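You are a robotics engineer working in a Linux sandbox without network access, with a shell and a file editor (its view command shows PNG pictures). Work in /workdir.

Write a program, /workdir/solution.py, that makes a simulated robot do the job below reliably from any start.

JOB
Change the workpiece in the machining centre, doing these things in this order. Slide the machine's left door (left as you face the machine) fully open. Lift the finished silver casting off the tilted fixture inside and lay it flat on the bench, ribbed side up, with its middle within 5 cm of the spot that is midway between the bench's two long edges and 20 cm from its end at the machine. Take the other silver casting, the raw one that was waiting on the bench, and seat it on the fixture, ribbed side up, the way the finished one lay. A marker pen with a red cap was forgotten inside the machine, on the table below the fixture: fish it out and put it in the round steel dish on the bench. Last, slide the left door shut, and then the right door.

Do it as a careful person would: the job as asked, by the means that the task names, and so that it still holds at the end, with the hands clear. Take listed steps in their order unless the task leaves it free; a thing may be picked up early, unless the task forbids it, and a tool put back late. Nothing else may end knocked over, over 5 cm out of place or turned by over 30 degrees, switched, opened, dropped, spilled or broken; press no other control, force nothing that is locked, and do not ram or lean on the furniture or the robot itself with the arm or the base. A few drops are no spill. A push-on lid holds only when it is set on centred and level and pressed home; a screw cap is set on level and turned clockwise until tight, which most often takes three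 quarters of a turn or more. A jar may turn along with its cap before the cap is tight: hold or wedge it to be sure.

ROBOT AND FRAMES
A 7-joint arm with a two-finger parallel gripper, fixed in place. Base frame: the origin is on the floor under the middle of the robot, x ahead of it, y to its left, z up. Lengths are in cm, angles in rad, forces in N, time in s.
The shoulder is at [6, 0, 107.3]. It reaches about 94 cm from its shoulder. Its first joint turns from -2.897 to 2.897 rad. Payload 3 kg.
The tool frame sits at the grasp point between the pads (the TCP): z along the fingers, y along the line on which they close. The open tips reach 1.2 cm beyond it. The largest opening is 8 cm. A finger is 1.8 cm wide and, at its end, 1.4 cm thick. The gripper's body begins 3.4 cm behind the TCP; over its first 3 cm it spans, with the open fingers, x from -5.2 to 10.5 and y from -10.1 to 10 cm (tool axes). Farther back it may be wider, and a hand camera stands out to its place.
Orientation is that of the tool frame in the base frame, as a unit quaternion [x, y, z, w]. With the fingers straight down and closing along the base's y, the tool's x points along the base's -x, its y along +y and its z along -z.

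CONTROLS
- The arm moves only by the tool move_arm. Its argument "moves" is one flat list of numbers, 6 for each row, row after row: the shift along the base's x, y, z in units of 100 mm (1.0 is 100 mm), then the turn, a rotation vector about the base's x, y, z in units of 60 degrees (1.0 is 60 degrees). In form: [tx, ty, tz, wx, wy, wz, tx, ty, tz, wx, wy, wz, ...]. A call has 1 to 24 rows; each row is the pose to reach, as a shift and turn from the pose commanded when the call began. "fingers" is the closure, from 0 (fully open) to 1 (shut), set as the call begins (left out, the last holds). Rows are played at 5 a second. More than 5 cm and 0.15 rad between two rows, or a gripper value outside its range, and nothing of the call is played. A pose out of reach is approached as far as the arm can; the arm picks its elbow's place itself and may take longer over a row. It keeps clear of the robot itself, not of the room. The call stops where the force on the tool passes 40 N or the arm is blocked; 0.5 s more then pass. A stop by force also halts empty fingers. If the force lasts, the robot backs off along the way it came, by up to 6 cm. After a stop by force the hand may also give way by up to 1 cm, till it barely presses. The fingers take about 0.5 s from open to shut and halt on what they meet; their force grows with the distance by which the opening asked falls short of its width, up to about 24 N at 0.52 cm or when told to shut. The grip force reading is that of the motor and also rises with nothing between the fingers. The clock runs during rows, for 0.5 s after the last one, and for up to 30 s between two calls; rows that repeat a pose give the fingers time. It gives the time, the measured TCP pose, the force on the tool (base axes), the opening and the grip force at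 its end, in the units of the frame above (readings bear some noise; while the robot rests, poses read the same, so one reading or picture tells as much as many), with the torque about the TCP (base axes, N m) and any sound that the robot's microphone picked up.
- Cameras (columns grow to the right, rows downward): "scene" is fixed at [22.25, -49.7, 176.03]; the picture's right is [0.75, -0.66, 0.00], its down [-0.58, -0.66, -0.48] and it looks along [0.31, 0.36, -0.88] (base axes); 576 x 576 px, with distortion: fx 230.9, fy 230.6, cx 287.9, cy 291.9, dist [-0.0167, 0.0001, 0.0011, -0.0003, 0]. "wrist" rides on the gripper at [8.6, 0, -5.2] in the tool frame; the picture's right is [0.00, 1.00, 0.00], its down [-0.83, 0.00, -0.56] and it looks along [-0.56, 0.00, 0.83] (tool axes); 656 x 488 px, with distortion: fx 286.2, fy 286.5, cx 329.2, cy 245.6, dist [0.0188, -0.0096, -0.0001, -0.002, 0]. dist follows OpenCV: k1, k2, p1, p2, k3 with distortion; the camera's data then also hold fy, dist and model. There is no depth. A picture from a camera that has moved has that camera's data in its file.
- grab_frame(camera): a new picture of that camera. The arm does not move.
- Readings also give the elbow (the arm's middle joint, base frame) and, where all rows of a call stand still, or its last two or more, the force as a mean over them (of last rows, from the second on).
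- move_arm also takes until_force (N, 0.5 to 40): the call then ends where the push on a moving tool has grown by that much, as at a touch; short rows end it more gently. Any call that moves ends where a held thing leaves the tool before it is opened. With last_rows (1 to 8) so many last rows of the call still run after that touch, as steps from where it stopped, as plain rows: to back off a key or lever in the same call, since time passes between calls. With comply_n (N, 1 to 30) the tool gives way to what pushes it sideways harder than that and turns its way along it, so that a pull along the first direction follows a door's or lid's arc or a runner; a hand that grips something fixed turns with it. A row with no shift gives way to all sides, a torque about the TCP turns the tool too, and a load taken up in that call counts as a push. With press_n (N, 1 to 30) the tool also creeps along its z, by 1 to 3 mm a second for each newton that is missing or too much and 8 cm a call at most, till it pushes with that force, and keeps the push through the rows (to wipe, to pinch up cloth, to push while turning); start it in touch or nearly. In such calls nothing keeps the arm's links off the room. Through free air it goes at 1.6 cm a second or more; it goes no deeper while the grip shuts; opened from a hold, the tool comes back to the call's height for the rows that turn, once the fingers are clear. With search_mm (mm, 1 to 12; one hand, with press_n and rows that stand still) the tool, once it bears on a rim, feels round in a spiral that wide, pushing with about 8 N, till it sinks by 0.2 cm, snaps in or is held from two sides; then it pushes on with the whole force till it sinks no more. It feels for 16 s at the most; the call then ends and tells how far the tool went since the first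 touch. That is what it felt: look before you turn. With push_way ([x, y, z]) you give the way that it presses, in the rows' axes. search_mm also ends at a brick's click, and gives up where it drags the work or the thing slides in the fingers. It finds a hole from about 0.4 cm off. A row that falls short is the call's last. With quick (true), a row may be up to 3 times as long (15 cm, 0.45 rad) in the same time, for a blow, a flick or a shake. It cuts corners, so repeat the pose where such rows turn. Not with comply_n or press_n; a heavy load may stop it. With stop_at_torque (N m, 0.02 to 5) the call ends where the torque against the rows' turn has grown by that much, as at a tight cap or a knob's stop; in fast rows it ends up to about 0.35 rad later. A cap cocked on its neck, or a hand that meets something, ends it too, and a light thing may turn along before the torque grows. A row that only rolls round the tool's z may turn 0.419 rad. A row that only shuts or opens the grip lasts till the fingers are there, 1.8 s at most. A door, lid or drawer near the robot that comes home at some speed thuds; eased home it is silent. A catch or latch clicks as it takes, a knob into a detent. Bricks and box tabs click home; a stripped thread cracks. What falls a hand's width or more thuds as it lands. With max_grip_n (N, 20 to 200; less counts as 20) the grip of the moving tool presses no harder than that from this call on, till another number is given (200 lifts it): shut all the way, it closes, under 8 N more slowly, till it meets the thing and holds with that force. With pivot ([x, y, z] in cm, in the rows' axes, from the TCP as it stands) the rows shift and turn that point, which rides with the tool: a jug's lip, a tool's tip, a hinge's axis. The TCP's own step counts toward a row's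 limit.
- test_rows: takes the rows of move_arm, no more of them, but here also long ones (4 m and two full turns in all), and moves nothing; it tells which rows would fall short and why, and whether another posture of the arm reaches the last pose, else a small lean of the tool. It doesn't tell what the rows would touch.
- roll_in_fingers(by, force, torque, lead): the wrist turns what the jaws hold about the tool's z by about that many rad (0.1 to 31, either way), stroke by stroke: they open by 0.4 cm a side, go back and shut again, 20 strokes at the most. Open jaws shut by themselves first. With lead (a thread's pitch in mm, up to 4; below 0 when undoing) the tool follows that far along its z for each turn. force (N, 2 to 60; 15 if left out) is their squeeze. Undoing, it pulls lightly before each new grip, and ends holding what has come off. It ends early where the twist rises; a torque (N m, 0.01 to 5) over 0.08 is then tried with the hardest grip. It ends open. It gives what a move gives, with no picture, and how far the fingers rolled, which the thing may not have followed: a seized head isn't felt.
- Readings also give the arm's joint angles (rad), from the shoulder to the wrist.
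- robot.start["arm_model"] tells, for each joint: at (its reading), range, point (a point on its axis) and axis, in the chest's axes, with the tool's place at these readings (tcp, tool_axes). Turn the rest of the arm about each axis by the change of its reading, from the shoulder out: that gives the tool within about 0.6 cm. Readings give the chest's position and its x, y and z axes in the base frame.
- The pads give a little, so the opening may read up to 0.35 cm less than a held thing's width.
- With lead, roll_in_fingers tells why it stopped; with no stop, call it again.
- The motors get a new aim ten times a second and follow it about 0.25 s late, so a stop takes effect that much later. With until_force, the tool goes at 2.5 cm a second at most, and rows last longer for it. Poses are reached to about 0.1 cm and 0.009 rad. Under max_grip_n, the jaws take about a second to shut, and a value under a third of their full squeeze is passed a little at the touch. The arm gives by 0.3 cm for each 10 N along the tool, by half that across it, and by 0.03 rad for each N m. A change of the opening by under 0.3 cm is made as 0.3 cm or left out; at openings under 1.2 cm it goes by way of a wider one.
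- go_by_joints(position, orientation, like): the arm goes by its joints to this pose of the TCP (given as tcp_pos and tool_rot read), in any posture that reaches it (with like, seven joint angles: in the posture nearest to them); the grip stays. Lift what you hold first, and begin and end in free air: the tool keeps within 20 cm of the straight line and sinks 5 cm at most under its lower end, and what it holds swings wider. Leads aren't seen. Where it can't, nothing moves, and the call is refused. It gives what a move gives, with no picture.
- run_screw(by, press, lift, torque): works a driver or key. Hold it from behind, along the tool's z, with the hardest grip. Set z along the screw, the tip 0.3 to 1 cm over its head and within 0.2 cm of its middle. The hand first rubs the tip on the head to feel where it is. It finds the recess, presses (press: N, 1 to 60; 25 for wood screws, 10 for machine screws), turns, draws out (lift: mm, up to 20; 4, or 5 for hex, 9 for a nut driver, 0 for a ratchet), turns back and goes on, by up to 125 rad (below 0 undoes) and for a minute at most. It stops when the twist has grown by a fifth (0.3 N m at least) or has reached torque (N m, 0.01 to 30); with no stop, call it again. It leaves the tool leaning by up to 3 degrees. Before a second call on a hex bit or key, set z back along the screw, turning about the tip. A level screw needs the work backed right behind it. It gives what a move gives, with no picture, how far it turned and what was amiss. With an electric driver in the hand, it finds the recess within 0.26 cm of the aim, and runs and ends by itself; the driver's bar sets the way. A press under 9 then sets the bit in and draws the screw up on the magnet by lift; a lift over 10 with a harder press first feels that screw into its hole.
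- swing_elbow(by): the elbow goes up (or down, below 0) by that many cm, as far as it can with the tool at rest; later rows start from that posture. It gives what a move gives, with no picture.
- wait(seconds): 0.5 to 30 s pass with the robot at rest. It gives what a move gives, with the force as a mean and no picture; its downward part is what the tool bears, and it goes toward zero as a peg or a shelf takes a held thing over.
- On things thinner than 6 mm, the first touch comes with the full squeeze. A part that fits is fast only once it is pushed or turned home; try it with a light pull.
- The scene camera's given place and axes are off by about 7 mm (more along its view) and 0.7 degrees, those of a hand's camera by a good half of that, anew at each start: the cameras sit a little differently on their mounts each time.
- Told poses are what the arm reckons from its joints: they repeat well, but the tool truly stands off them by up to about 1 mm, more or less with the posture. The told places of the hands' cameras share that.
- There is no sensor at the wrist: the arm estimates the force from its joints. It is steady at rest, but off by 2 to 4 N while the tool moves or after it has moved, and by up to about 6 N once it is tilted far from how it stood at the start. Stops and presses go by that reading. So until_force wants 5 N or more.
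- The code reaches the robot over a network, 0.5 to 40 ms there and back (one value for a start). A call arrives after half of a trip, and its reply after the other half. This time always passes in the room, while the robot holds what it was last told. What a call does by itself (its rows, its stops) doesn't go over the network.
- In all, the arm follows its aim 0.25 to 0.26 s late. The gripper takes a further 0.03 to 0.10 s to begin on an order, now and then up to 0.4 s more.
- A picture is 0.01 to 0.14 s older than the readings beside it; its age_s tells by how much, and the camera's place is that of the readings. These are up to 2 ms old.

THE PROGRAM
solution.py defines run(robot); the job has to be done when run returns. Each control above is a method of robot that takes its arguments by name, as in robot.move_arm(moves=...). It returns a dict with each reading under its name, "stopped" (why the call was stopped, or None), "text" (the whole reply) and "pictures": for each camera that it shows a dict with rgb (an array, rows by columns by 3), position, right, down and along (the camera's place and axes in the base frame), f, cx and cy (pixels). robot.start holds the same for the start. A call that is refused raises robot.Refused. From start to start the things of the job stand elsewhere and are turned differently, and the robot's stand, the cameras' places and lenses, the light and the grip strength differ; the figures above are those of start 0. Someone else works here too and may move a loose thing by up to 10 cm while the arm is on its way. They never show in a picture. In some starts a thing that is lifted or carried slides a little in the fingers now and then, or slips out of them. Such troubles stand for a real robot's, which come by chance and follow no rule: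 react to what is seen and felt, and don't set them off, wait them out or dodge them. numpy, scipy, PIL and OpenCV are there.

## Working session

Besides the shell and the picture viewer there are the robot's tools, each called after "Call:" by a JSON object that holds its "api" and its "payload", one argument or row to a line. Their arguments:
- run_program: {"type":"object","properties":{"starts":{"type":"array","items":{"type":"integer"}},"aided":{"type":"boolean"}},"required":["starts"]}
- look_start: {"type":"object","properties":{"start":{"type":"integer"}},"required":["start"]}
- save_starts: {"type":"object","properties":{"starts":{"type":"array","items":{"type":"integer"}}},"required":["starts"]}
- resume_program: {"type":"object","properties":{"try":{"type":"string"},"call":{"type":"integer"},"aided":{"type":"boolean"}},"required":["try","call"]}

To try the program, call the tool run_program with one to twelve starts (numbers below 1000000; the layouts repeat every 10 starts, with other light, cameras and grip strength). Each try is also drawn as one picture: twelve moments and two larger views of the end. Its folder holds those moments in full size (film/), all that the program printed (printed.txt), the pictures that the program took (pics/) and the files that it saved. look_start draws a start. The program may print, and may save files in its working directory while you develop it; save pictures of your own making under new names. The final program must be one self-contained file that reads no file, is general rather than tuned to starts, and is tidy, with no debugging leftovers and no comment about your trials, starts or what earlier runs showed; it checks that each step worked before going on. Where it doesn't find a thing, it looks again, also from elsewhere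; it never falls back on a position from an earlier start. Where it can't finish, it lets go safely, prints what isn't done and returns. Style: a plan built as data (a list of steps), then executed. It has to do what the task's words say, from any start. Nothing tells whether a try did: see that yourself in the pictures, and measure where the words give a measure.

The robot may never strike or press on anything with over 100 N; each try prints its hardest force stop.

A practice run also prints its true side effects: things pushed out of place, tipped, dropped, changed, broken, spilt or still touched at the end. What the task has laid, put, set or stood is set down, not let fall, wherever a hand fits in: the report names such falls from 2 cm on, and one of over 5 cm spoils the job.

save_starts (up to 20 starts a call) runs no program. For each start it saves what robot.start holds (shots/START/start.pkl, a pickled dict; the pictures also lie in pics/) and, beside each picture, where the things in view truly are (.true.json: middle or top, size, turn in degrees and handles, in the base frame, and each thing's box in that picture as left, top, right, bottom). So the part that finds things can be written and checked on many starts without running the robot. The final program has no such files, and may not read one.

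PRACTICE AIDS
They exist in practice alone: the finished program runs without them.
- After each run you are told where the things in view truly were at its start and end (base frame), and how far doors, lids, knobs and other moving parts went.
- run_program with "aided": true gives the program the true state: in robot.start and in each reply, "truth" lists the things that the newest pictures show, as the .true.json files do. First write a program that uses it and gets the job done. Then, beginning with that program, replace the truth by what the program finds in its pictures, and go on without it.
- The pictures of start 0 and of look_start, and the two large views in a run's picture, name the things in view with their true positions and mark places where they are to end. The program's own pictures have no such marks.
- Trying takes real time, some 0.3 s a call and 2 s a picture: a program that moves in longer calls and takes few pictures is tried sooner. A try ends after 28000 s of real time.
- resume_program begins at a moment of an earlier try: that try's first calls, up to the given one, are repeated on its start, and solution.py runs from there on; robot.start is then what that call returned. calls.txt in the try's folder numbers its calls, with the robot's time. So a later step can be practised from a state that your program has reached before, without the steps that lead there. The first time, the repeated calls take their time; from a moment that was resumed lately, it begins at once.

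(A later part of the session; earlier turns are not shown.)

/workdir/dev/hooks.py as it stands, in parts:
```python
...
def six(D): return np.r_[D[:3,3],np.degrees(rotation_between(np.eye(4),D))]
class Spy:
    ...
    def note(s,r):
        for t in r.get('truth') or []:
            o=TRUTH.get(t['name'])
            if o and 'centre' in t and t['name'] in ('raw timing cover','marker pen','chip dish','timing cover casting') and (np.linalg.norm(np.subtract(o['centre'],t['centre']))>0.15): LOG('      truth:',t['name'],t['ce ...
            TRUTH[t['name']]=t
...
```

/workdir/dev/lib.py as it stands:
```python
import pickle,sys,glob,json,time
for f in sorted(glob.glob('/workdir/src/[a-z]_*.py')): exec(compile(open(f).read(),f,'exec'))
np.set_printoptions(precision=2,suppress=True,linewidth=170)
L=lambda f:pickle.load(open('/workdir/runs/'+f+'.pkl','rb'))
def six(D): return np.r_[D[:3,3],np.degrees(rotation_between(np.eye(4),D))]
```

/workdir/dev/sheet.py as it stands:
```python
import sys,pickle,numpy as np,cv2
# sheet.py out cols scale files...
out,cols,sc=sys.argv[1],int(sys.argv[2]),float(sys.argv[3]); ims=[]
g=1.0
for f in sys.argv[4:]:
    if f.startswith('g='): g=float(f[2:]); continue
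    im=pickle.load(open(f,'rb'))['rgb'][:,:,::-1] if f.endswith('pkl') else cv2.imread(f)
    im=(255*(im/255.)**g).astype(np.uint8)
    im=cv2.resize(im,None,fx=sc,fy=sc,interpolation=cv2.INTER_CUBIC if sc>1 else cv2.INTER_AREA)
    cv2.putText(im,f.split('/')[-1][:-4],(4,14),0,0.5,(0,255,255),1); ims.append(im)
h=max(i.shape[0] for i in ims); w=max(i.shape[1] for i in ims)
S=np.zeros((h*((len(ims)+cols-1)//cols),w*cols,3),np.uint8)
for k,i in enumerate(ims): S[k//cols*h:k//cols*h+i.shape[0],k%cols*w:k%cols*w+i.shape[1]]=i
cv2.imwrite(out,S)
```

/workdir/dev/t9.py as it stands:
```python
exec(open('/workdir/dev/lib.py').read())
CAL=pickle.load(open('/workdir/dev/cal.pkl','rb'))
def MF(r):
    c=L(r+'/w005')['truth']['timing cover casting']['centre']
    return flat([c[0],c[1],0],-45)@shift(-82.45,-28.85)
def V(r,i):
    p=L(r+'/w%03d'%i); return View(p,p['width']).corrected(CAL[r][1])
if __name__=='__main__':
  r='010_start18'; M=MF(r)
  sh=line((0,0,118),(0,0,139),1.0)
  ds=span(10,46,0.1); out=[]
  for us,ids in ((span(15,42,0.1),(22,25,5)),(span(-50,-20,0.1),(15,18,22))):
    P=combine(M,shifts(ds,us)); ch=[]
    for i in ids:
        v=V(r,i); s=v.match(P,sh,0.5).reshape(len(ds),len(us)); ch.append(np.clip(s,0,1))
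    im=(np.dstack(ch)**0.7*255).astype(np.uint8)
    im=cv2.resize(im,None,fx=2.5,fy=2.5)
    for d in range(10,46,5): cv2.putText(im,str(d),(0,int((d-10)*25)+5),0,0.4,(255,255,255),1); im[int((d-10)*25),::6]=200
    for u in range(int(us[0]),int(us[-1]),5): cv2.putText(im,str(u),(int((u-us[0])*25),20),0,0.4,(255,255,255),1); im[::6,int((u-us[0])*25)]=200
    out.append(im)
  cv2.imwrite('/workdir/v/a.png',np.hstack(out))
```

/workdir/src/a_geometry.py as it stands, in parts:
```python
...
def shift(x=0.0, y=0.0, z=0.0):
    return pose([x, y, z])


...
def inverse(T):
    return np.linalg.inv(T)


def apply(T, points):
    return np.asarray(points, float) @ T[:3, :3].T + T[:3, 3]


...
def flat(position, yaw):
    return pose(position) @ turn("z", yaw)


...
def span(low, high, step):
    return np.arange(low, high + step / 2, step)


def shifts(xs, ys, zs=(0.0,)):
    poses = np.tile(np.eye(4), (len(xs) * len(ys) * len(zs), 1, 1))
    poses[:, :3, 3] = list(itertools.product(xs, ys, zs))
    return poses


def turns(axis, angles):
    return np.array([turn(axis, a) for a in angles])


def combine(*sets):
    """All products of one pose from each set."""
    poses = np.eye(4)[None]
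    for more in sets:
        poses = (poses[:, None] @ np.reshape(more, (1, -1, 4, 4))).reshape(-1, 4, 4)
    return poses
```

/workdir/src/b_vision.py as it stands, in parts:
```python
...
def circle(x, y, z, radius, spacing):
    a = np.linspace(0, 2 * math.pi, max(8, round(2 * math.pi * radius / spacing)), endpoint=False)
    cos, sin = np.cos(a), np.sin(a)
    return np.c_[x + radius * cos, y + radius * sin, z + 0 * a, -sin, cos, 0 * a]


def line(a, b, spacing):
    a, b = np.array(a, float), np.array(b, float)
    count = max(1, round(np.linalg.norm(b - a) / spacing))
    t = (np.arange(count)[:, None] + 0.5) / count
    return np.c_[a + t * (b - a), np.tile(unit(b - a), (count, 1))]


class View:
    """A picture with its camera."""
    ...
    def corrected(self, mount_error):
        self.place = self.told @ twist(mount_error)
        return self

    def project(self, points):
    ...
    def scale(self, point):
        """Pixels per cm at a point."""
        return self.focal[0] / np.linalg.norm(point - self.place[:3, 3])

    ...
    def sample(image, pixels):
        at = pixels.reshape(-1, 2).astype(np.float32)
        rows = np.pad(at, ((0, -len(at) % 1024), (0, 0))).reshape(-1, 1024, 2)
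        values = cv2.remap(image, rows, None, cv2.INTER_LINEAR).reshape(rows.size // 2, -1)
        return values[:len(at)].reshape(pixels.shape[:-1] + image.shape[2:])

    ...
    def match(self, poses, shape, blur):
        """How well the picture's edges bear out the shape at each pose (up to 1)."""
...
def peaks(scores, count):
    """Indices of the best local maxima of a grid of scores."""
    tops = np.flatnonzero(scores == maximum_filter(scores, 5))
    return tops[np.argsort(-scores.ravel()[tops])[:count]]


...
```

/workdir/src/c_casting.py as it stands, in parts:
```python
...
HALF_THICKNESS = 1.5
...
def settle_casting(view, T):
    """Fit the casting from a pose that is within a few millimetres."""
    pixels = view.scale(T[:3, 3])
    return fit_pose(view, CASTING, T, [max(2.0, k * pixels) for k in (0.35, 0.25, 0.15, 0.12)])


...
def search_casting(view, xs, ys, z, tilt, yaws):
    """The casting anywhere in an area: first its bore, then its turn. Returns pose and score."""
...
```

View /workdir/v/a.png

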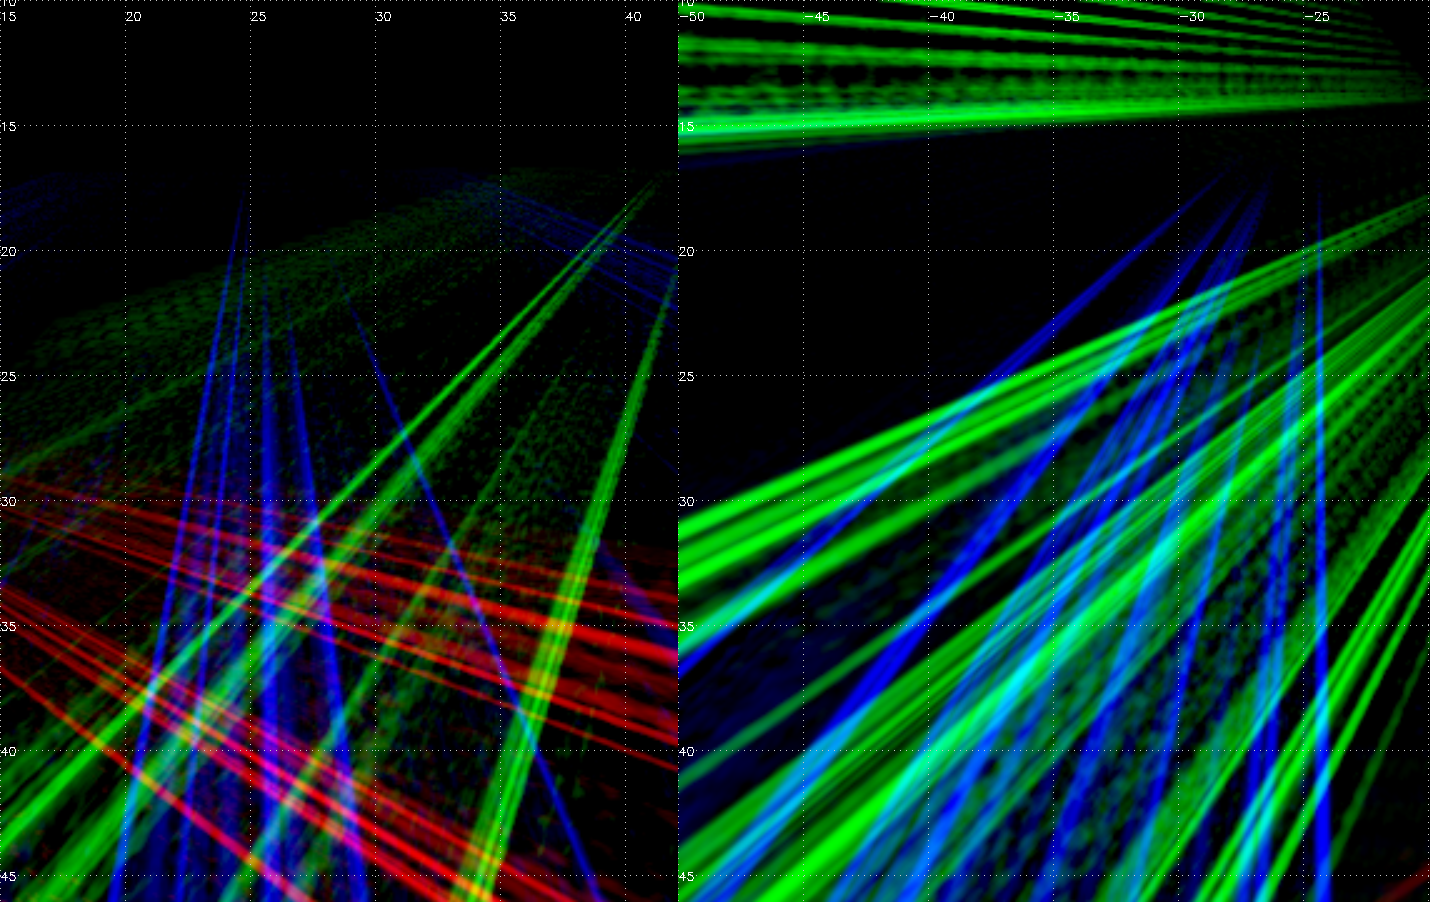

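```bash
cd /workdir && cat >> src/d_machine.py <<'EOF'
LEFT, RIGHT = 1, -1
DOORS_MEET, DOOR_TRAVEL = -8.05, 44.8
HANDLE_X, HANDLE_INSET, HANDLE_RADIUS, HANDLE_Z = -49.2, 6.0, 1.1, 135.0
DOOR_EDGES = [  # upright edges about a handle: x, y away from the other door, z from, z to
    (0, -HANDLE_RADIUS, 112, 138), (0, HANDLE_RADIUS, 112, 138),
    (4.4, -5.8, 100, 145), (4.7, -3.8, 100, 145), (5.6, 9.1, 105, 145)]


def handle_y(side, slid):
    return DOORS_MEET + side * (HANDLE_INSET + slid)


def find_door(view, machine, side):
    """How far a door is slid open, and how well the picture bears that out."""
    shape = np.vstack([line((x, side * y, low), (x, side * y, high), (high - low) / 30)
                       for x, y, low, high in DOOR_EDGES])
    slides = span(-1.5, DOOR_TRAVEL + 1.5, 0.05)
    scores = view.match(combine(machine, shifts([HANDLE_X], handle_y(side, slides))), shape, 1.0)
    return slides[scores.argmax()], scores.max()


EOF
cat > dev/t10.py <<'EOF'
exec(open('/workdir/dev/t9.py').read().split("if __name__")[0])
import matplotlib; matplotlib.use('Agg'); import matplotlib.pyplot as plt
fig,ax=plt.subplots(4,1,figsize=(14,10))
for r in CAL:
    for k,(i,side) in enumerate(((22,1),(25,1),(15,-1),(18,-1))):
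        v=V(r,i); print(r,i,np.round(find_door(v,CAL[r][0],side),2),end=' | ')
        shape = np.vstack([line((x, side * y, low), (x, side * y, high), (high - low) / 30) for x, y, low, high in DOOR_EDGES])
        slides = span(-5, DOOR_TRAVEL + 5, 0.05)
        ax[k].plot(slides,v.match(combine(CAL[r][0], shifts([HANDLE_X], handle_y(side, slides))), shape, 1.0))
    print()
plt.tight_layout(); plt.savefig('/workdir/v/a.png',dpi=80)
EOF
python3 dev/t10.py
```

```text
Traceback (most recent call last):
  File "/workdir/dev/t10.py", line 2, in <module>
    import matplotlib; matplotlib.use('Agg'); import matplotlib.pyplot as plt
    ^^^^^^^^^^^^^^^^^
ModuleNotFoundError: No module named 'matplotlib'
```

```bash
cd /workdir && cat > dev/t10.py <<'EOF'
exec(open('/workdir/dev/t9.py').read().split("if __name__")[0])
for r in CAL:
    for k,(i,side) in enumerate(((22,1),(25,1),(15,-1),(18,-1))):
        v=V(r,i); 
        shape = np.vstack([line((x, side * y, low), (x, side * y, high), (high - low) / 30) for x, y, low, high in DOOR_EDGES])
        slides = span(-5, DOOR_TRAVEL + 5, 0.05)
        s=v.match(combine(CAL[r][0], shifts([HANDLE_X], handle_y(side, slides))), shape, 1.0)
        pk=np.flatnonzero(s==maximum_filter(s,21)); pk=pk[np.argsort(-s[pk])][:4]
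        T=CAL[r][0]@shift(HANDLE_X,handle_y(side,0 if side>0 else 44.8))
        print(r,i,' '.join('%.2f:%.2f'%(slides[j],s[j]) for j in pk), '   each',np.array([v.match(T[None],shape[30*j:30*j+30],1.0)[0] for j in range(5)]))
EOF
python3 dev/t10.py
```

```text
009_start2 22 -0.25:0.49 -2.35:0.24 2.05:0.21 5.10:0.13    each [0.4  0.32 0.37 0.22 0.1 ]
009_start2 25 -0.05:0.43 48.30:0.33 45.70:0.24 46.80:0.23    each [0.21 0.38 0.58 0.48 0.49]
009_start2 15 45.05:0.60 43.10:0.42 49.35:0.38 47.10:0.37    each [0.45 0.61 0.21 0.35 0.41]
009_start2 18 43.30:0.46 45.10:0.43 48.05:0.40 41.40:0.21    each [0.18 0.45 0.64 0.13 0.66]
010_start5 22 0.10:0.56 -2.00:0.30 2.35:0.23 4.90:0.12    each [0.73 0.63 0.25 0.56 0.28]
010_start5 25 -0.15:0.47 48.40:0.27 49.80:0.22 43.25:0.22    each [0.34 0.59 0.46 0.5  0.37]
010_start5 15 44.75:0.65 46.80:0.42 42.80:0.42 49.05:0.41    each [0.62 0.71 0.88 0.57 0.41]
010_start5 18 44.75:0.47 42.95:0.46 47.80:0.41 41.05:0.22    each [0.23 0.68 0.53 0.41 0.5 ]
010_start11 22 0.25:0.54 -1.75:0.29 2.50:0.25 5.50:0.16    each [0.4  0.43 0.02 0.23 0.19]
010_start11 25 0.10:0.50 48.45:0.27 45.75:0.24 -2.20:0.22    each [0.64 0.66 0.5  0.2  0.34]
010_start11 15 44.55:0.66 48.90:0.43 46.90:0.42 42.70:0.40    each [0.34 0.76 0.72 0.52 0.45]
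010_start11 18 44.55:0.47 47.65:0.44 42.80:0.43 49.20:0.23    each [0.29 0.73 0.34 0.41 0.26]
010_start14 22 0.20:0.54 -1.90:0.27 2.30:0.22 5.45:0.13    each [0.67 0.58 0.1  0.4  0.23]
010_start14 25 -0.05:0.48 43.20:0.25 48.45:0.24 49.80:0.22    each [0.49 0.64 0.51 0.36 0.35]
010_start14 15 44.60:0.66 46.95:0.44 49.05:0.43 42.70:0.42    each [0.38 0.76 0.83 0.47 0.41]
010_start14 18 44.65:0.48 42.90:0.42 47.75:0.42 49.40:0.26    each [0.21 0.58 0.49 0.42 0.56]
010_start18 22 0.10:0.56 -2.05:0.28 2.15:0.18 5.65:0.14    each [0.68 0.63 0.35 0.5  0.29]
010_start18 25 -0.10:0.40 48.40:0.25 49.70:0.22 -2.40:0.21    each [0.31 0.49 0.45 0.29 0.42]
010_start18 15 44.75:0.65 47.05:0.41 42.75:0.40 49.20:0.39    each [0.61 0.72 0.87 0.49 0.48]
010_start18 18 47.95:0.43 44.70:0.42 42.95:0.38 45.65:0.34    each [0.17 0.51 0.51 0.45 0.41]
```

```bash
cd /workdir && cat > dev/t11.py <<'EOF'
exec(open('/workdir/dev/t9.py').read().split("if __name__")[0])
def ortho(v,T,half,ppc):
    g=(np.arange(int(2*half*ppc))+0.5)/ppc-half
    X,Y=np.meshgrid(g,-g); P=apply(T,np.dstack([X,Y,0*X]))
    return v.sample(v.rgb,v.project(P))
if __name__=='__main__':
  out=[]
  for r in ('010_start18','010_start5','009_start2'):
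    v=V(r,38); M=MF(r); row=[]
    im=ortho(v,M@shift(9,58,76.2),10,25); row.append(im)
    p=v.project(apply(M,[9,58,74])).astype(int); c=v.rgb[p[1]-83:p[1]+84,p[0]-83:p[0]+84]; row.append(cv2.resize(c,(500,500),interpolation=cv2.INTER_CUBIC))
    out.append(np.vstack(row))
    for z in (76.2,):
        print([(round(rr,1),round(float(v.match((M@shift(9,58,z))[None],circle(0,0,0,rr,0.3),0.5)[0]),2)) for rr in span(6.5,8.2,0.1)])
  cv2.imwrite('/workdir/v/a.png',np.clip(np.hstack(out),0,255)[:,:,::-1].astype(np.uint8))
  t=L('010_start18/w038')['truth']; print(t['chip dish']); print([ (k) for k in t]); print(t['robot bench']); print(t['marker pen'])
EOF
python3 dev/t11.py
```

```text
[(np.float64(6.5), 0.31), (np.float64(6.6), 0.34), (np.float64(6.7), 0.36), (np.float64(6.8), 0.38), (np.float64(6.9), 0.38), (np.float64(7.0), 0.35), (np.float64(7.1), 0.38), (np.float64(7.2), 0.51), (np.float64(7.3), 0.6), (np.float64(7.4), 0.66), (np.float64(7.5), 0.69), (np.float64(7.6), 0.62), (np.float64(7.7), 0.43), (np.float64(7.8), 0.23), (np.float64(7.9), 0.14), (np.float64(8.0), 0.11), (np.float64(8.1), 0.09), (np.float64(8.2), 0.06)]
[(np.float64(6.5), 0.4), (np.float64(6.6), 0.45), (np.float64(6.7), 0.46), (np.float64(6.8), 0.44), (np.float64(6.9), 0.41), (np.float64(7.0), 0.36), (np.float64(7.1), 0.4), (np.float64(7.2), 0.56), (np.float64(7.3), 0.63), (np.float64(7.4), 0.68), (np.float64(7.5), 0.73), (np.float64(7.6), 0.67), (np.float64(7.7), 0.47), (np.float64(7.8), 0.22), (np.float64(7.9), 0.13), (np.float64(8.0), 0.12), (np.float64(8.1), 0.1), (np.float64(8.2), 0.09)]
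[(np.float64(6.5), 0.34), (np.float64(6.6), 0.36), (np.float64(6.7), 0.36), (np.float64(6.8), 0.35), (np.float64(6.9), 0.35), (np.float64(7.0), 0.4), (np.float64(7.1), 0.55), (np.float64(7.2), 0.67), (np.float64(7.3), 0.72), (np.float64(7.4), 0.74), (np.float64(7.5), 0.71), (np.float64(7.6), 0.6), (np.float64(7.7), 0.39), (np.float64(7.8), 0.19), (np.float64(7.9), 0.12), (np.float64(8.0), 0.11), (np.float64(8.1), 0.1), (np.float64(8.2), 0.09)]
{'name': 'chip dish', 'centre': [47.4, 34.6, 74.1], 'size': [15.0, 14.6, 4.2], 'yaw': -135.0, 'tilt': 0, 'foot_top_z': [72.0, 76.2]}
['left machine door', 'timing cover casting', 'robot bench', 'raw timing cover', 'fixture seat', 'marker pen', 'chip dish', 'right machine door', 'front fixture clamp', 'single block key', 'buzzer off key', 'times hundred key', 'power on button', 'position page key', 'letter o key', 'letter l key', 'letter f key', 'slash key', 'reset key', 'letter m key', 'hash key', 'swarf curl']
{'name': 'robot bench', 'top': [36.4, 105.0, 72.0], 'size': [48.0, 134.0], 'yaw': -135.0}
{'name': 'marker pen', 'centre': [69.2, -24.8, 92.9], 'size': [13.5, 2.0, 1.8], 'yaw': 127.0, 'tilt': 0, 'foot_top_z': [92.0, 93.8]}
```

View /workdir/v/a.png

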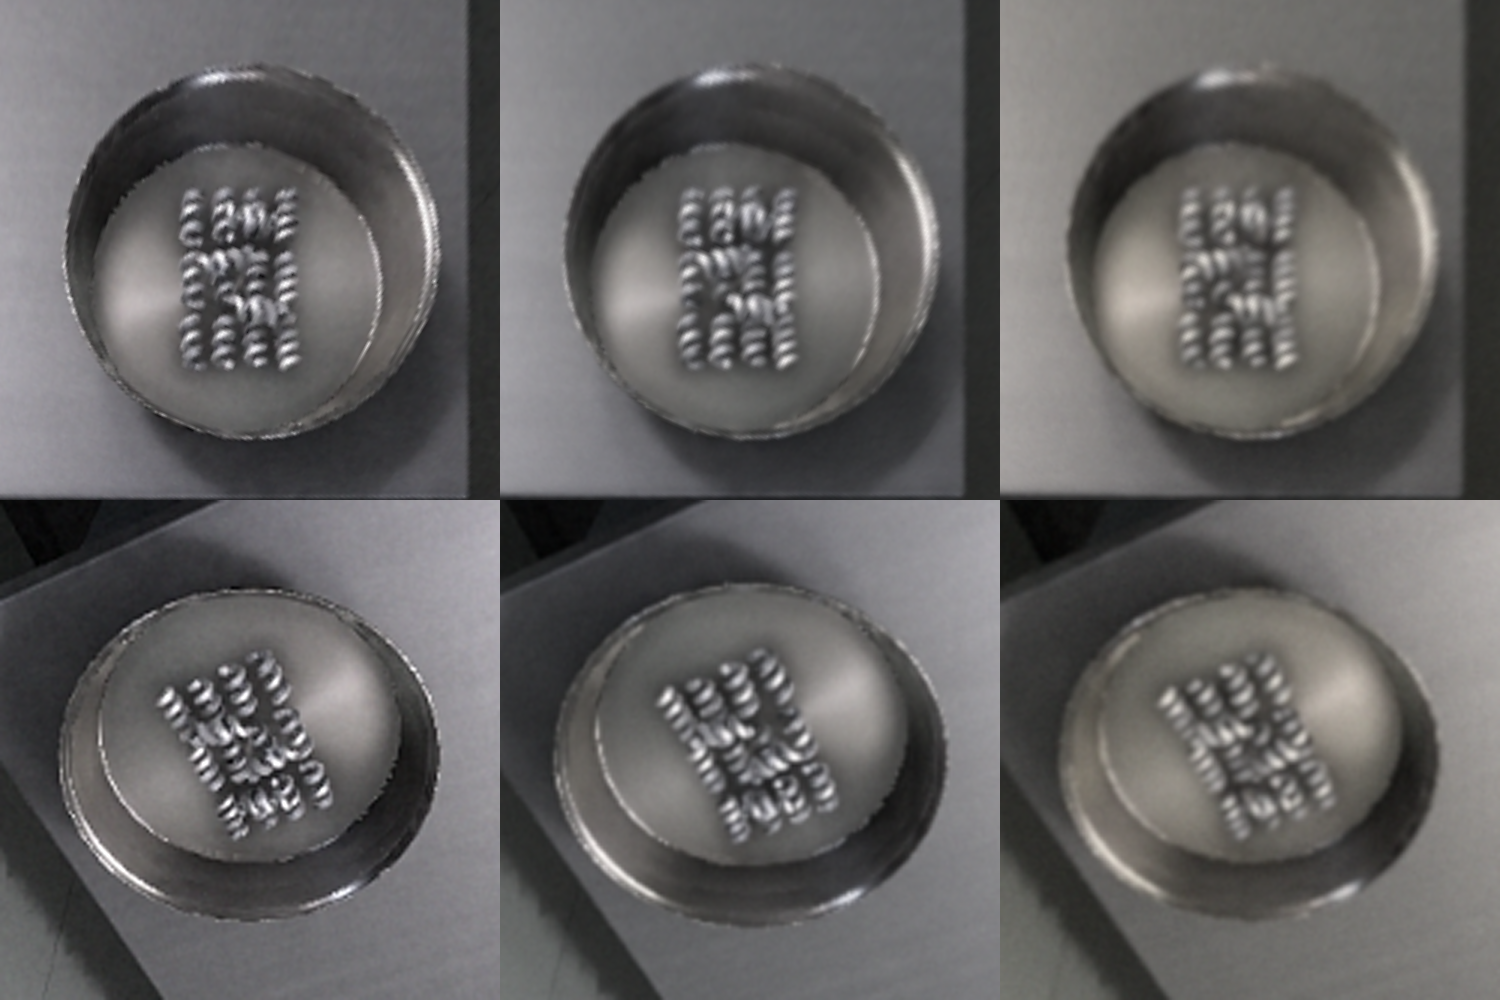

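View /workdir/start0/pics/000_scene.png

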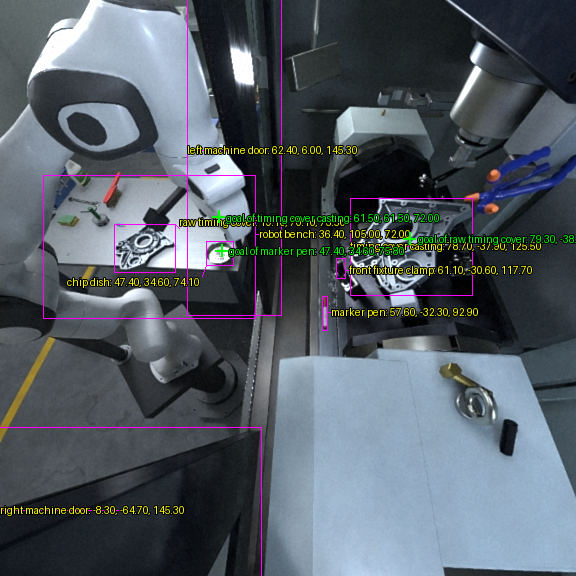

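```bash
cd /workdir && cat > src/e_bench.py <<'EOF'
# ------------------------------------------------- the bench, the dish, the pen
# The bench's frame lies on its top, at the middle of its end at the machine, with x off that end.

BENCH_TOP, BENCH_WIDTH = 72.0, 74.0
BENCH_FROM_MACHINE = shift(-62.5, 58.0, BENCH_TOP)  # where the search for it is centred
SPOT = np.array([-20.0, 0.0, HALF_THICKNESS])
DISH_RADIUS, DISH_HEIGHT = 7.45, 4.2
DISH = np.vstack([circle(0, 0, DISH_HEIGHT, DISH_RADIUS, 0.8), circle(0, 0, 1.2, 6.45, 1.6)])
PEN_LENGTH, PEN_RADIUS, CAP_LENGTH = 13.5, 0.9, 4.8


def find_bench(view, guess):
    """The bench's frame from its end and its two long edges, and the weakest one's score."""
    half = BENCH_WIDTH / 2
    edges = [line((0, -half, 0), (0, half, 0), 2.5), line((0, -half, 0), (-50, -half, 0), 1.7),
             line((0, half, 0), (-50, half, 0), 1.7)]
    for reach, angle, blur in ((16, 8, 3.0), (1.6, 1.0, 1.0)):
        near = span(-reach, reach, reach / 16)
        poses = combine(guess, shifts(near, near), turns("z", span(-angle, angle, angle / 5)))
        guess = poses[view.match(poses, np.vstack(edges), blur).argmax()]
    return guess, min(view.match(guess[None], edge, 1.0)[0] for edge in edges)


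def find_dish(view, bench):
    """The dish anywhere on the bench's nearer half. Returns its pose and score."""
    xs, ys = span(-70, 0, 0.5), span(-BENCH_WIDTH / 2, BENCH_WIDTH / 2, 0.5)
    poses = combine(bench, shifts(xs, ys))
    near, found = span(-0.6, 0.6, 0.1), []
    for T in poses[peaks(view.match(poses, DISH, 2.0).reshape(len(xs), len(ys)), 4)]:
        close = combine(T, shifts(near, near))
        scores = view.match(close, DISH, 0.7)
        found.append((close[scores.argmax()], scores.max()))
    return max(found, key=lambda fit: fit[1])


EOF
cat > dev/t12.py <<'EOF'
exec(open('/workdir/dev/t9.py').read().split("if __name__")[0])
for r in CAL:
    M=MF(r); m=CAL[r][0]; tr=L(r+'/w038')['truth']; raw=flat(tr['raw timing cover']['centre'],tr['raw timing cover']['yaw'])
    for i in (28,35,38):
        v=V(r,i); t=time.time(); b,s=find_bench(v,m@BENCH_FROM_MACHINE@flat([5,-6,0],3)); 
        print(r,i,'bench',six(inverse(M)@b)[[0,1,5]],round(s,2),round(time.time()-t,1),end=' ')
        b=M@shift(20,87,72)
        t=time.time(); D,s=find_dish(v,b); print('dish',six(inverse(M)@D)[:2],round(s,2),round(time.time()-t,1),end=' ')
        if i<38:
            t=time.time(); T,s=search_casting(v,span(-10,70,0.6),span(35,110,0.6),73.5,0,span(-180,177,3)); T2,q=settle_casting(v,T); print('raw',six(inverse(raw)@T2),round(s,2),round(q,2),round(time.time()-t,1),end='')
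        print()
EOF
python3 dev/t12.py
```

```text
009_start2 28 bench [19.81 87.59 -0.16] -0.0 0.3 dish [ 8.9 57.9] 0.54 0.2 raw [ 0.25  0.19 -0.37  0.13 -0.13 -0.14] 0.5 0.51 0.4
009_start2 35 bench [10.23 86.35  0.24] 0.01 0.3 dish [-33.7  66.2] 0.46 0.2 raw [ 0.2   0.15 -0.46  0.35 -0.36 -0.07] 0.54 0.52 0.4
009_start2 38 bench [19.91 85.99 -0.36] 0.07 0.3 dish [ 9.1 57.9] 0.72 0.2 
010_start5 28 bench [19.86 87.7   0.03] 0.0 0.3 dish [ 9.1 57.9] 0.51 0.2 raw [ 0.02 -0.17 -0.3  -0.49 -0.13  0.02] 0.49 0.67 0.4
010_start5 35 bench [11.16 87.36  2.03] -0.01 0.3 dish [-35.9  63.7] 0.53 0.2 raw [ 0.05  0.05 -0.09 -0.16 -0.24  0.  ] 0.57 0.67 0.4
010_start5 38 bench [19.98 85.8  -0.77] 0.05 0.3 dish [ 9.1 57.9] 0.72 0.2 
010_start11 28 bench [19.86 87.56  0.24] -0.0 0.3 dish [ 9.2 57.8] 0.55 0.2 raw [-0.09 -0.14 -0.09  0.05  0.04  0.38] 0.54 0.66 0.4
010_start11 35 bench [ 8.28 86.68  0.84] 0.01 0.3 dish [-36.6  70.1] 0.54 0.2 raw [-0.03  0.02 -0.03 -0.08  0.09  0.48] 0.55 0.7 0.4
010_start11 38 bench [19.99 85.87 -0.56] 0.07 0.3 dish [ 9.1 58. ] 0.74 0.2 
010_start14 28 bench [19.78 87.98  0.19] 0.0 0.3 dish [ 9.  57.6] 0.51 0.2 raw [ 0.2  -0.21 -0.16 -0.6  -0.04  0.18] 0.44 0.59 0.4
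010_start14 35 bench [21.05 88.21  2.59] 0.04 0.3 dish [-35.9  63.8] 0.5 0.2 raw [ 0.07  0.02  0.06 -0.36 -0.14  0.24] 0.56 0.62 0.4
010_start14 38 bench [19.9  85.8  -0.61] 0.02 0.3 dish [ 9.  57.9] 0.74 0.2 
010_start18 28 bench [19.84 87.35  0.05] -0.01 0.3 dish [ 9.1 57.5] 0.51 0.2 raw [ 0.16 -0.04 -0.02 -0.22 -0.35 -0.01] 0.51 0.87 0.4
010_start18 35 bench [10.51 86.47  0.65] 0.02 0.3 dish [-36.2  63.5] 0.5 0.3 raw [ 0.08  0.07  0.01 -0.06 -0.44 -0.07] 0.56 0.86 0.5
010_start18 38 bench [20.   85.84 -0.75] 0.08 0.3 dish [ 9.1 57.9] 0.71 0.2 
```

```bash
cd /workdir && sed -i 's/BENCH_TOP, BENCH_WIDTH = 72.0, 74.0/BENCH_TOP, BENCH_WIDTH = 72.0, 76.0/' src/e_bench.py && cat > dev/t13.py <<'EOF'
exec(open('/workdir/dev/t11.py').read().split("if __name__")[0])
e0=pickle.load(open('/workdir/dev/cal0.pkl','rb')); print(type(e0), e0[0] if isinstance(e0,(tuple,list)) else e0.keys())
e=np.array(e0[0] if isinstance(e0,(tuple,list)) else e0['x'])[:6]
P=flat([57.6,-32.3,92.9],45); out=[]
for i in range(12):
    p=L('005_start0/c%d'%i); v=View(p).corrected(e)
    px=v.project(P[:3,3]); print(i,px,v.scale(P[:3,3]),(inverse(flat([0,0,0],-45))@v.place)[:3,3])
    out.append(ortho(v,P,10,25)[150:350])
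for r in CAL:
    t=L(r+'/w038')['truth']['marker pen']; 
    out.append(ortho(V(r,11),flat(t['centre'],t['yaw']),10,25)[150:350])
out.append(out[0]*0)
S=np.vstack([np.hstack(out[i:i+3]) for i in range(0,18,3)])
for x in range(0,1500,25): S[::200,x:x+2]=255; S[1::200,x:x+2]=255;S[2::200,x:x+2]=255
cv2.imwrite('/workdir/v/a.png',np.clip(S,0,255)[:,:,::-1].astype(np.uint8))
EOF
python3 dev/t13.py
```

```text
Traceback (most recent call last):
  File "/workdir/dev/t13.py", line 1, in <module>
    exec(open('/workdir/dev/t11.py').read().split("if __name__")[0])
    ~~~~^^^^^^^^^^^^^^^^^^^^^^^^^^^^^^^^^^^^^^^^^^^^^^^^^^^^^^^^^^^^
  File "<string>", line 1
    exec(open('/workdir/dev/t9.py').read().split("
                                                 ^
SyntaxError: unterminated string literal (detected at line 1)
```

View /workdir/v/a.png

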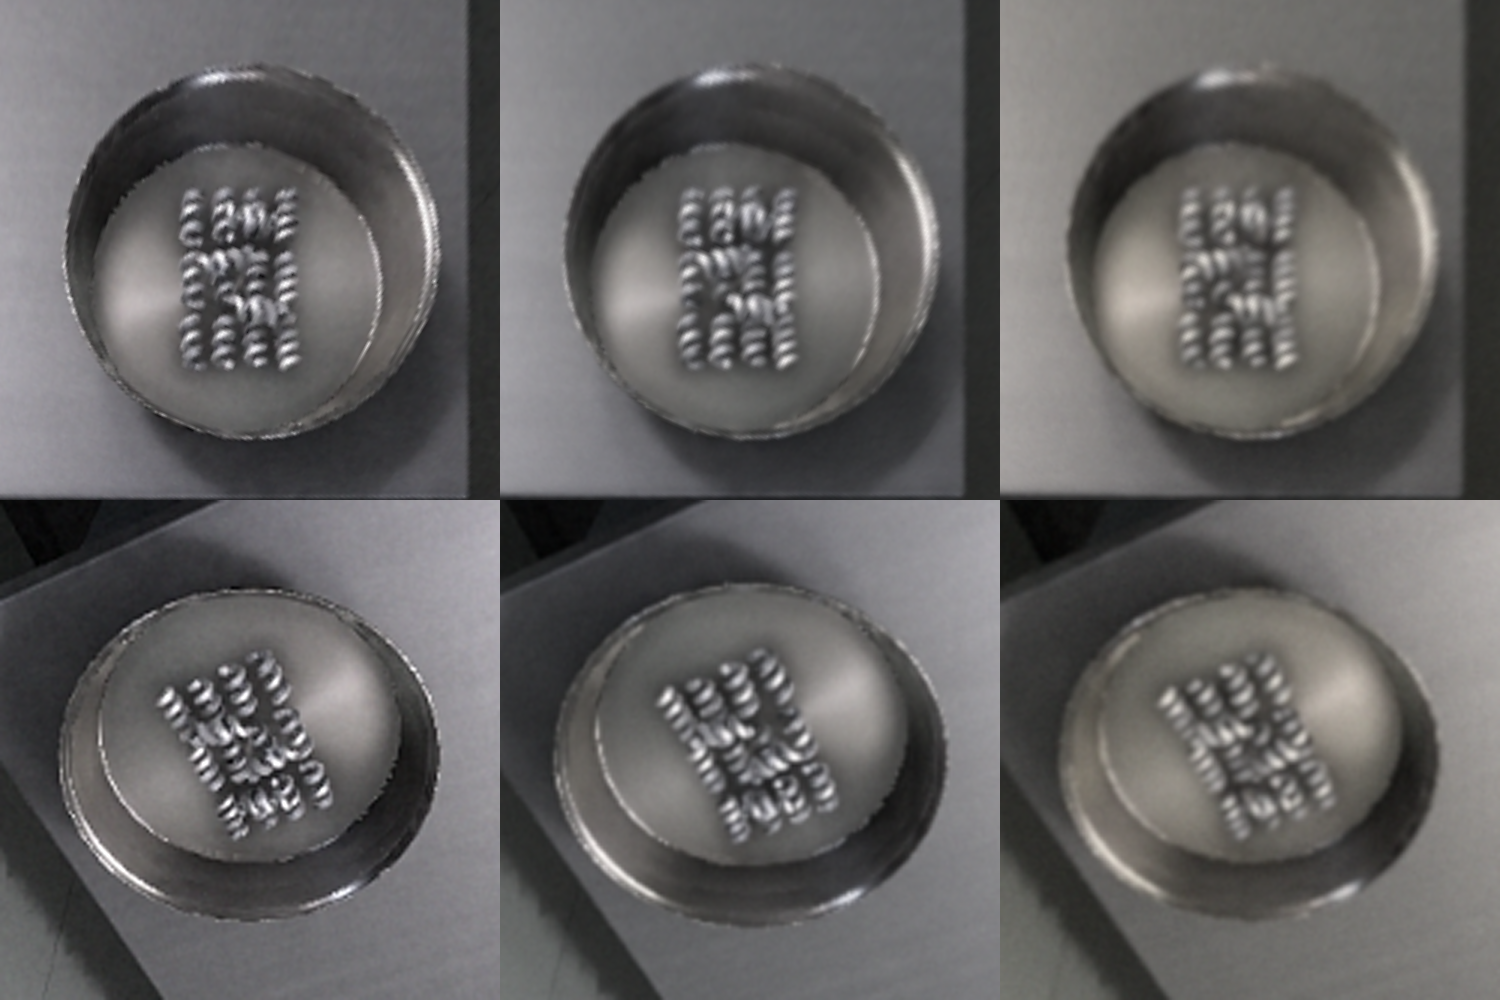

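```bash
cd /workdir && cat >> dev/lib.py <<'EOF'
CAL=pickle.load(open('/workdir/dev/cal.pkl','rb'))
def MF(r):
    c=L(r+'/w005')['truth']['timing cover casting']['centre']
    return flat([c[0],c[1],0],-45)@shift(-82.45,-28.85)
def V(r,i):
    p=L(r+'/w%03d'%i); return View(p,p['width']).corrected(CAL[r][1] if r in CAL else p['mount'])
def ortho(v,T,half,ppc):
    g=(np.arange(int(2*half*ppc))+0.5)/ppc-half
    X,Y=np.meshgrid(g,-g); P=apply(T,np.dstack([X,Y,0*X]))
    return v.sample(v.rgb,v.project(P))
def show(S,name='a'): cv2.imwrite('/workdir/v/%s.png'%name,np.clip(S,0,255)[:,:,::-1].astype(np.uint8))
EOF
sed -i "1s/.*/exec(open('\/workdir\/dev\/lib.py').read())/" dev/t13.py; python3 dev/t13.py
```

```text
<class 'tuple'> [ 0.31 -0.58 -0.72 -0.   -0.   -0.  ]
0 [273.23  20.86] 4.433831937385317 [ 34.06  25.32 149.82]
1 [251.24  20.44] 4.4845705121530575 [ 41.54  40.98 148.17]
2 [312.16 -17.99] 4.803654177688625 [ 44.08   4.87 147.68]
3 [245.53 -72.28] 5.2916947042439215 [ 51.01  25.24 144.99]
4 [ 221.01 -208.2 ] 6.162088999062947 [ 44.22  25.27 134.47]
5 [  69.3  -241.28] 5.92032021027243 [ 39.43  25.36 134.11]
6 [306.73 211.43] 5.782056440444146 [ 39.01  25.35 135.23]
7 [309.25 218.75] 5.331455268328916 [ 41.31  42.75 134.95]
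8 [304.64 206.75] 5.832253809428294 [ 41.02   7.92 135.33]
9 [291.9  191.92] 8.061411488783849 [ 41.02  22.33 119.96]
10 [300.33 206.63] 6.85499757116669 [ 41.3   40.78 119.8 ]
11 [295.27 187.36] 7.984947306197248 [ 40.94  12.07 120.08]
```

View /workdir/v/a.png

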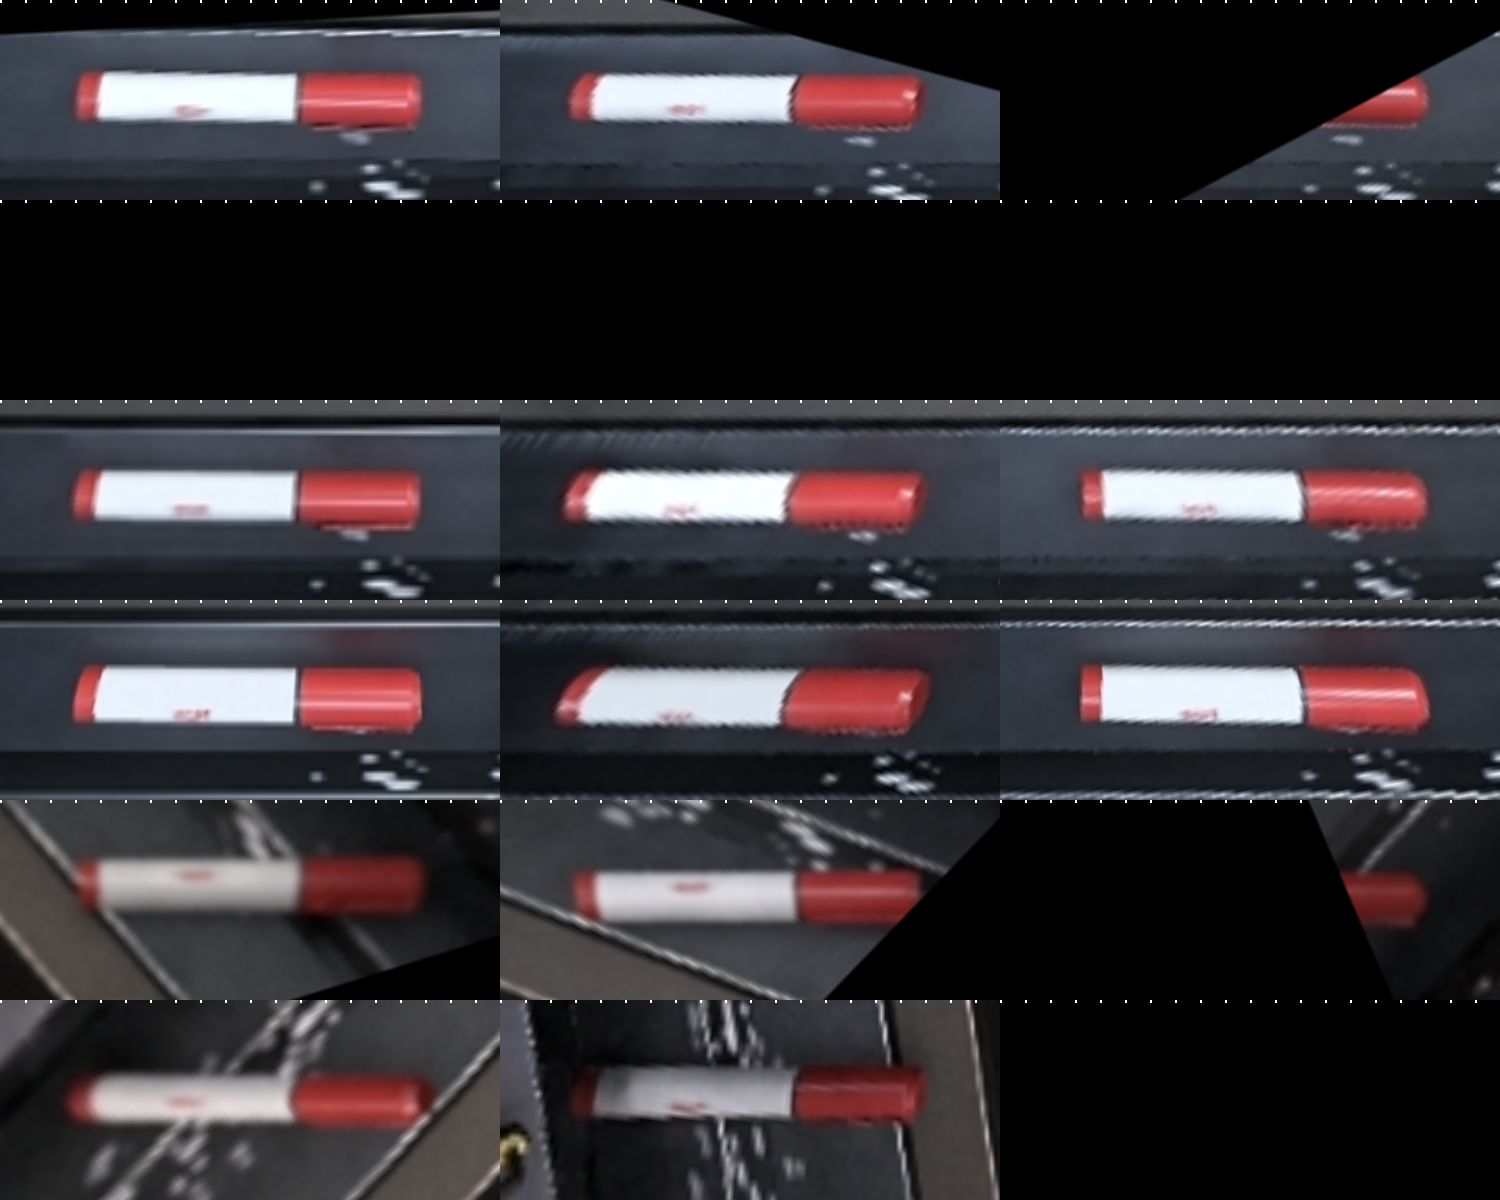

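```bash
cd /workdir && ls runs/009_start2/film; python3 - <<'EOF'
import pickle,numpy as np
for s in range(20):
    d=pickle.load(open('shots/%d/start.pkl'%s,'rb')); print(s,d['tcp_pos'],np.round(d['tool_rot'],2),np.round(d['joint angles'],2),d['chest position'])
print(d['arm_model'])
EOF
python3 dev/sheet.py v/a.png 2 1.0 runs/009_start2/film/*04*.* runs/009_start2/film/*05*.* 2>&1 | tail -1
```

```text
00_0s.png
01_7s.png
02_12s.png
03_12s.png
04_17s.png
05_24s.png
06_29s.png
07_34s.png
08_40s.png
09_40s.png
10_45s.png
11_45s.png
0 [34.25, -15.49, 143.31] [0. 1. 0. 0.] [-0.22 -0.48 -0.16  1.57 -0.08  2.05 -0.4 ] [0.01, 0.01, 107.29]
1 [33.46, 3.07, 149.94] [ 0.  1.  0. -0.] [ 0.07 -0.41  0.02  1.28  0.01  2.27  0.1 ] [-0.01, 0.0, 107.31]
2 [37.08, 24.89, 143.34] [-0.  1.  0.  0.] [ 0.68 -0.26 -0.    1.38  0.    2.02  0.67] [-0.02, 0.01, 107.3]
3 [24.32, 33.06, 143.29] [ 0.  1. -0. -0.] [ 0.89 -0.32  0.12  1.44  0.04  2.02  1.02] [-0.01, -0.0, 107.3]
4 [36.94, 17.89, 143.31] [0. 1. 0. 0.] [ 0.3  -0.38  0.14  1.49  0.06  2.03  0.46] [0.0, 0.01, 107.31]
5 [29.75, 15.57, 148.09] [0. 1. 0. 0.] [ 0.49 -0.45  0.05  1.39  0.03  2.21  0.55] [0.01, 0.0, 107.28]
6 [33.54, -1.6, 147.53] [0. 1. 0. 0.] [-0.01 -0.49 -0.02  1.43 -0.01  2.2  -0.04] [0.0, 0.02, 107.31]
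7 [39.6, 10.83, 143.35] [0. 1. 0. 0.] [ 0.09 -0.39  0.14  1.5   0.06  2.03  0.25] [-0.0, 0.01, 107.3]
8 [44.18, 10.08, 143.32] [0. 1. 0. 0.] [ 0.06 -0.27  0.14  1.39  0.04  2.02  0.22] [0.01, 0.0, 107.29]
9 [25.92, 21.34, 146.65] [0. 1. 0. 0.] [ 0.44 -0.49  0.19  1.45  0.11  2.17  0.68] [0.02, 0.01, 107.31]
10 [30.25, 27.76, 143.34] [0. 1. 0. 0.] [ 0.68 -0.35  0.11  1.46  0.04  2.02  0.81] [-0.01, -0.02, 107.31]
11 [33.57, 0.24, 146.5] [0. 1. 0. 0.] [ 0.   -0.52  0.    1.49  0.    2.17  0.01] [-0.0, 0.01, 107.29]
12 [31.16, 26.7, 143.31] [0. 1. 0. 0.] [ 0.64 -0.35  0.12  1.47  0.04  2.02  0.77] [0.01, 0.01, 107.3]
13 [33.23, -5.06, 150.67] [0. 1. 0. 0.] [-0.06 -0.39 -0.06  1.23 -0.03  2.3  -0.14] [-0.01, 0.01, 107.29]
14 [34.86, -21.57, 143.32] [0. 1. 0. 0.] [-0.32 -0.38 -0.21  1.48 -0.09  2.03 -0.55] [-0.01, 0.01, 107.29]
15 [40.05, 6.58, 143.32] [0. 1. 0. 0.] [ 0.02 -0.41  0.1   1.52  0.05  2.03  0.14] [-0.0, 0.0, 107.31]
16 [23.14, 24.38, 148.9] [0. 1. 0. 0.] [ 0.91 -0.39  0.02  1.31  0.01  2.22  0.94] [-0.0, 0.0, 107.3]
17 [26.19, -20.95, 146.68] [-0.  1. -0.  0.] [-0.28 -0.51 -0.26  1.45 -0.15  2.17 -0.6 ] [0.02, 0.01, 107.3]
18 [30.94, -13.08, 150.35] [0. 1. 0. 0.] [-0.29 -0.39 -0.1   1.24 -0.05  2.29 -0.42] [0.0, 0.01, 107.31]
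19 [30.52, 30.49, 143.33] [0. 1. 0. 0.] [ 0.84 -0.28  0.04  1.4   0.01  2.02  0.88] [0.01, -0.01, 107.3]
{'at': [0.83636, -0.27716, 0.04084, 1.39975, 0.01292, 2.019, 0.88069], 'range': [[-2.86234, 2.86234], [-1.72788, 1.72788], [-2.86234, 2.86234], [0.10472, 3.03687], [-2.86234, 2.86234], [-0.57596, 3.12414], [-3.64774, 2.07694]], 'point': [[6.0, 0.0, 0.0], [6.0, 0.0, 0.0], [0.2, -6.42, 30.39], [5.27, -0.31, 32.65], [24.94, 23.7, 56.72], [24.94, 23.7, 56.72], [30.53, 30.49, 46.02]], 'axis': [[0.0, 0.0, 1.0], [-0.7422, 0.6702, 0.0], [-0.1834, -0.2031, 0.9618], [-0.7679, 0.6405, -0.0112], [0.5736, 0.6952, 0.4332], [-0.7715, 0.6362, 0.0005], [-0.0005, 0.0001, -1.0]], 'slides': [False, False, False, False, False, False, False], 'tcp': [30.53, 30.49, 36.02], 'tool_axes': [[-1.0, -0.0006, 0.0005], [-0.0006, 1.0, 0.0001], [-0.0005, 0.0001, -1.0]]}
```

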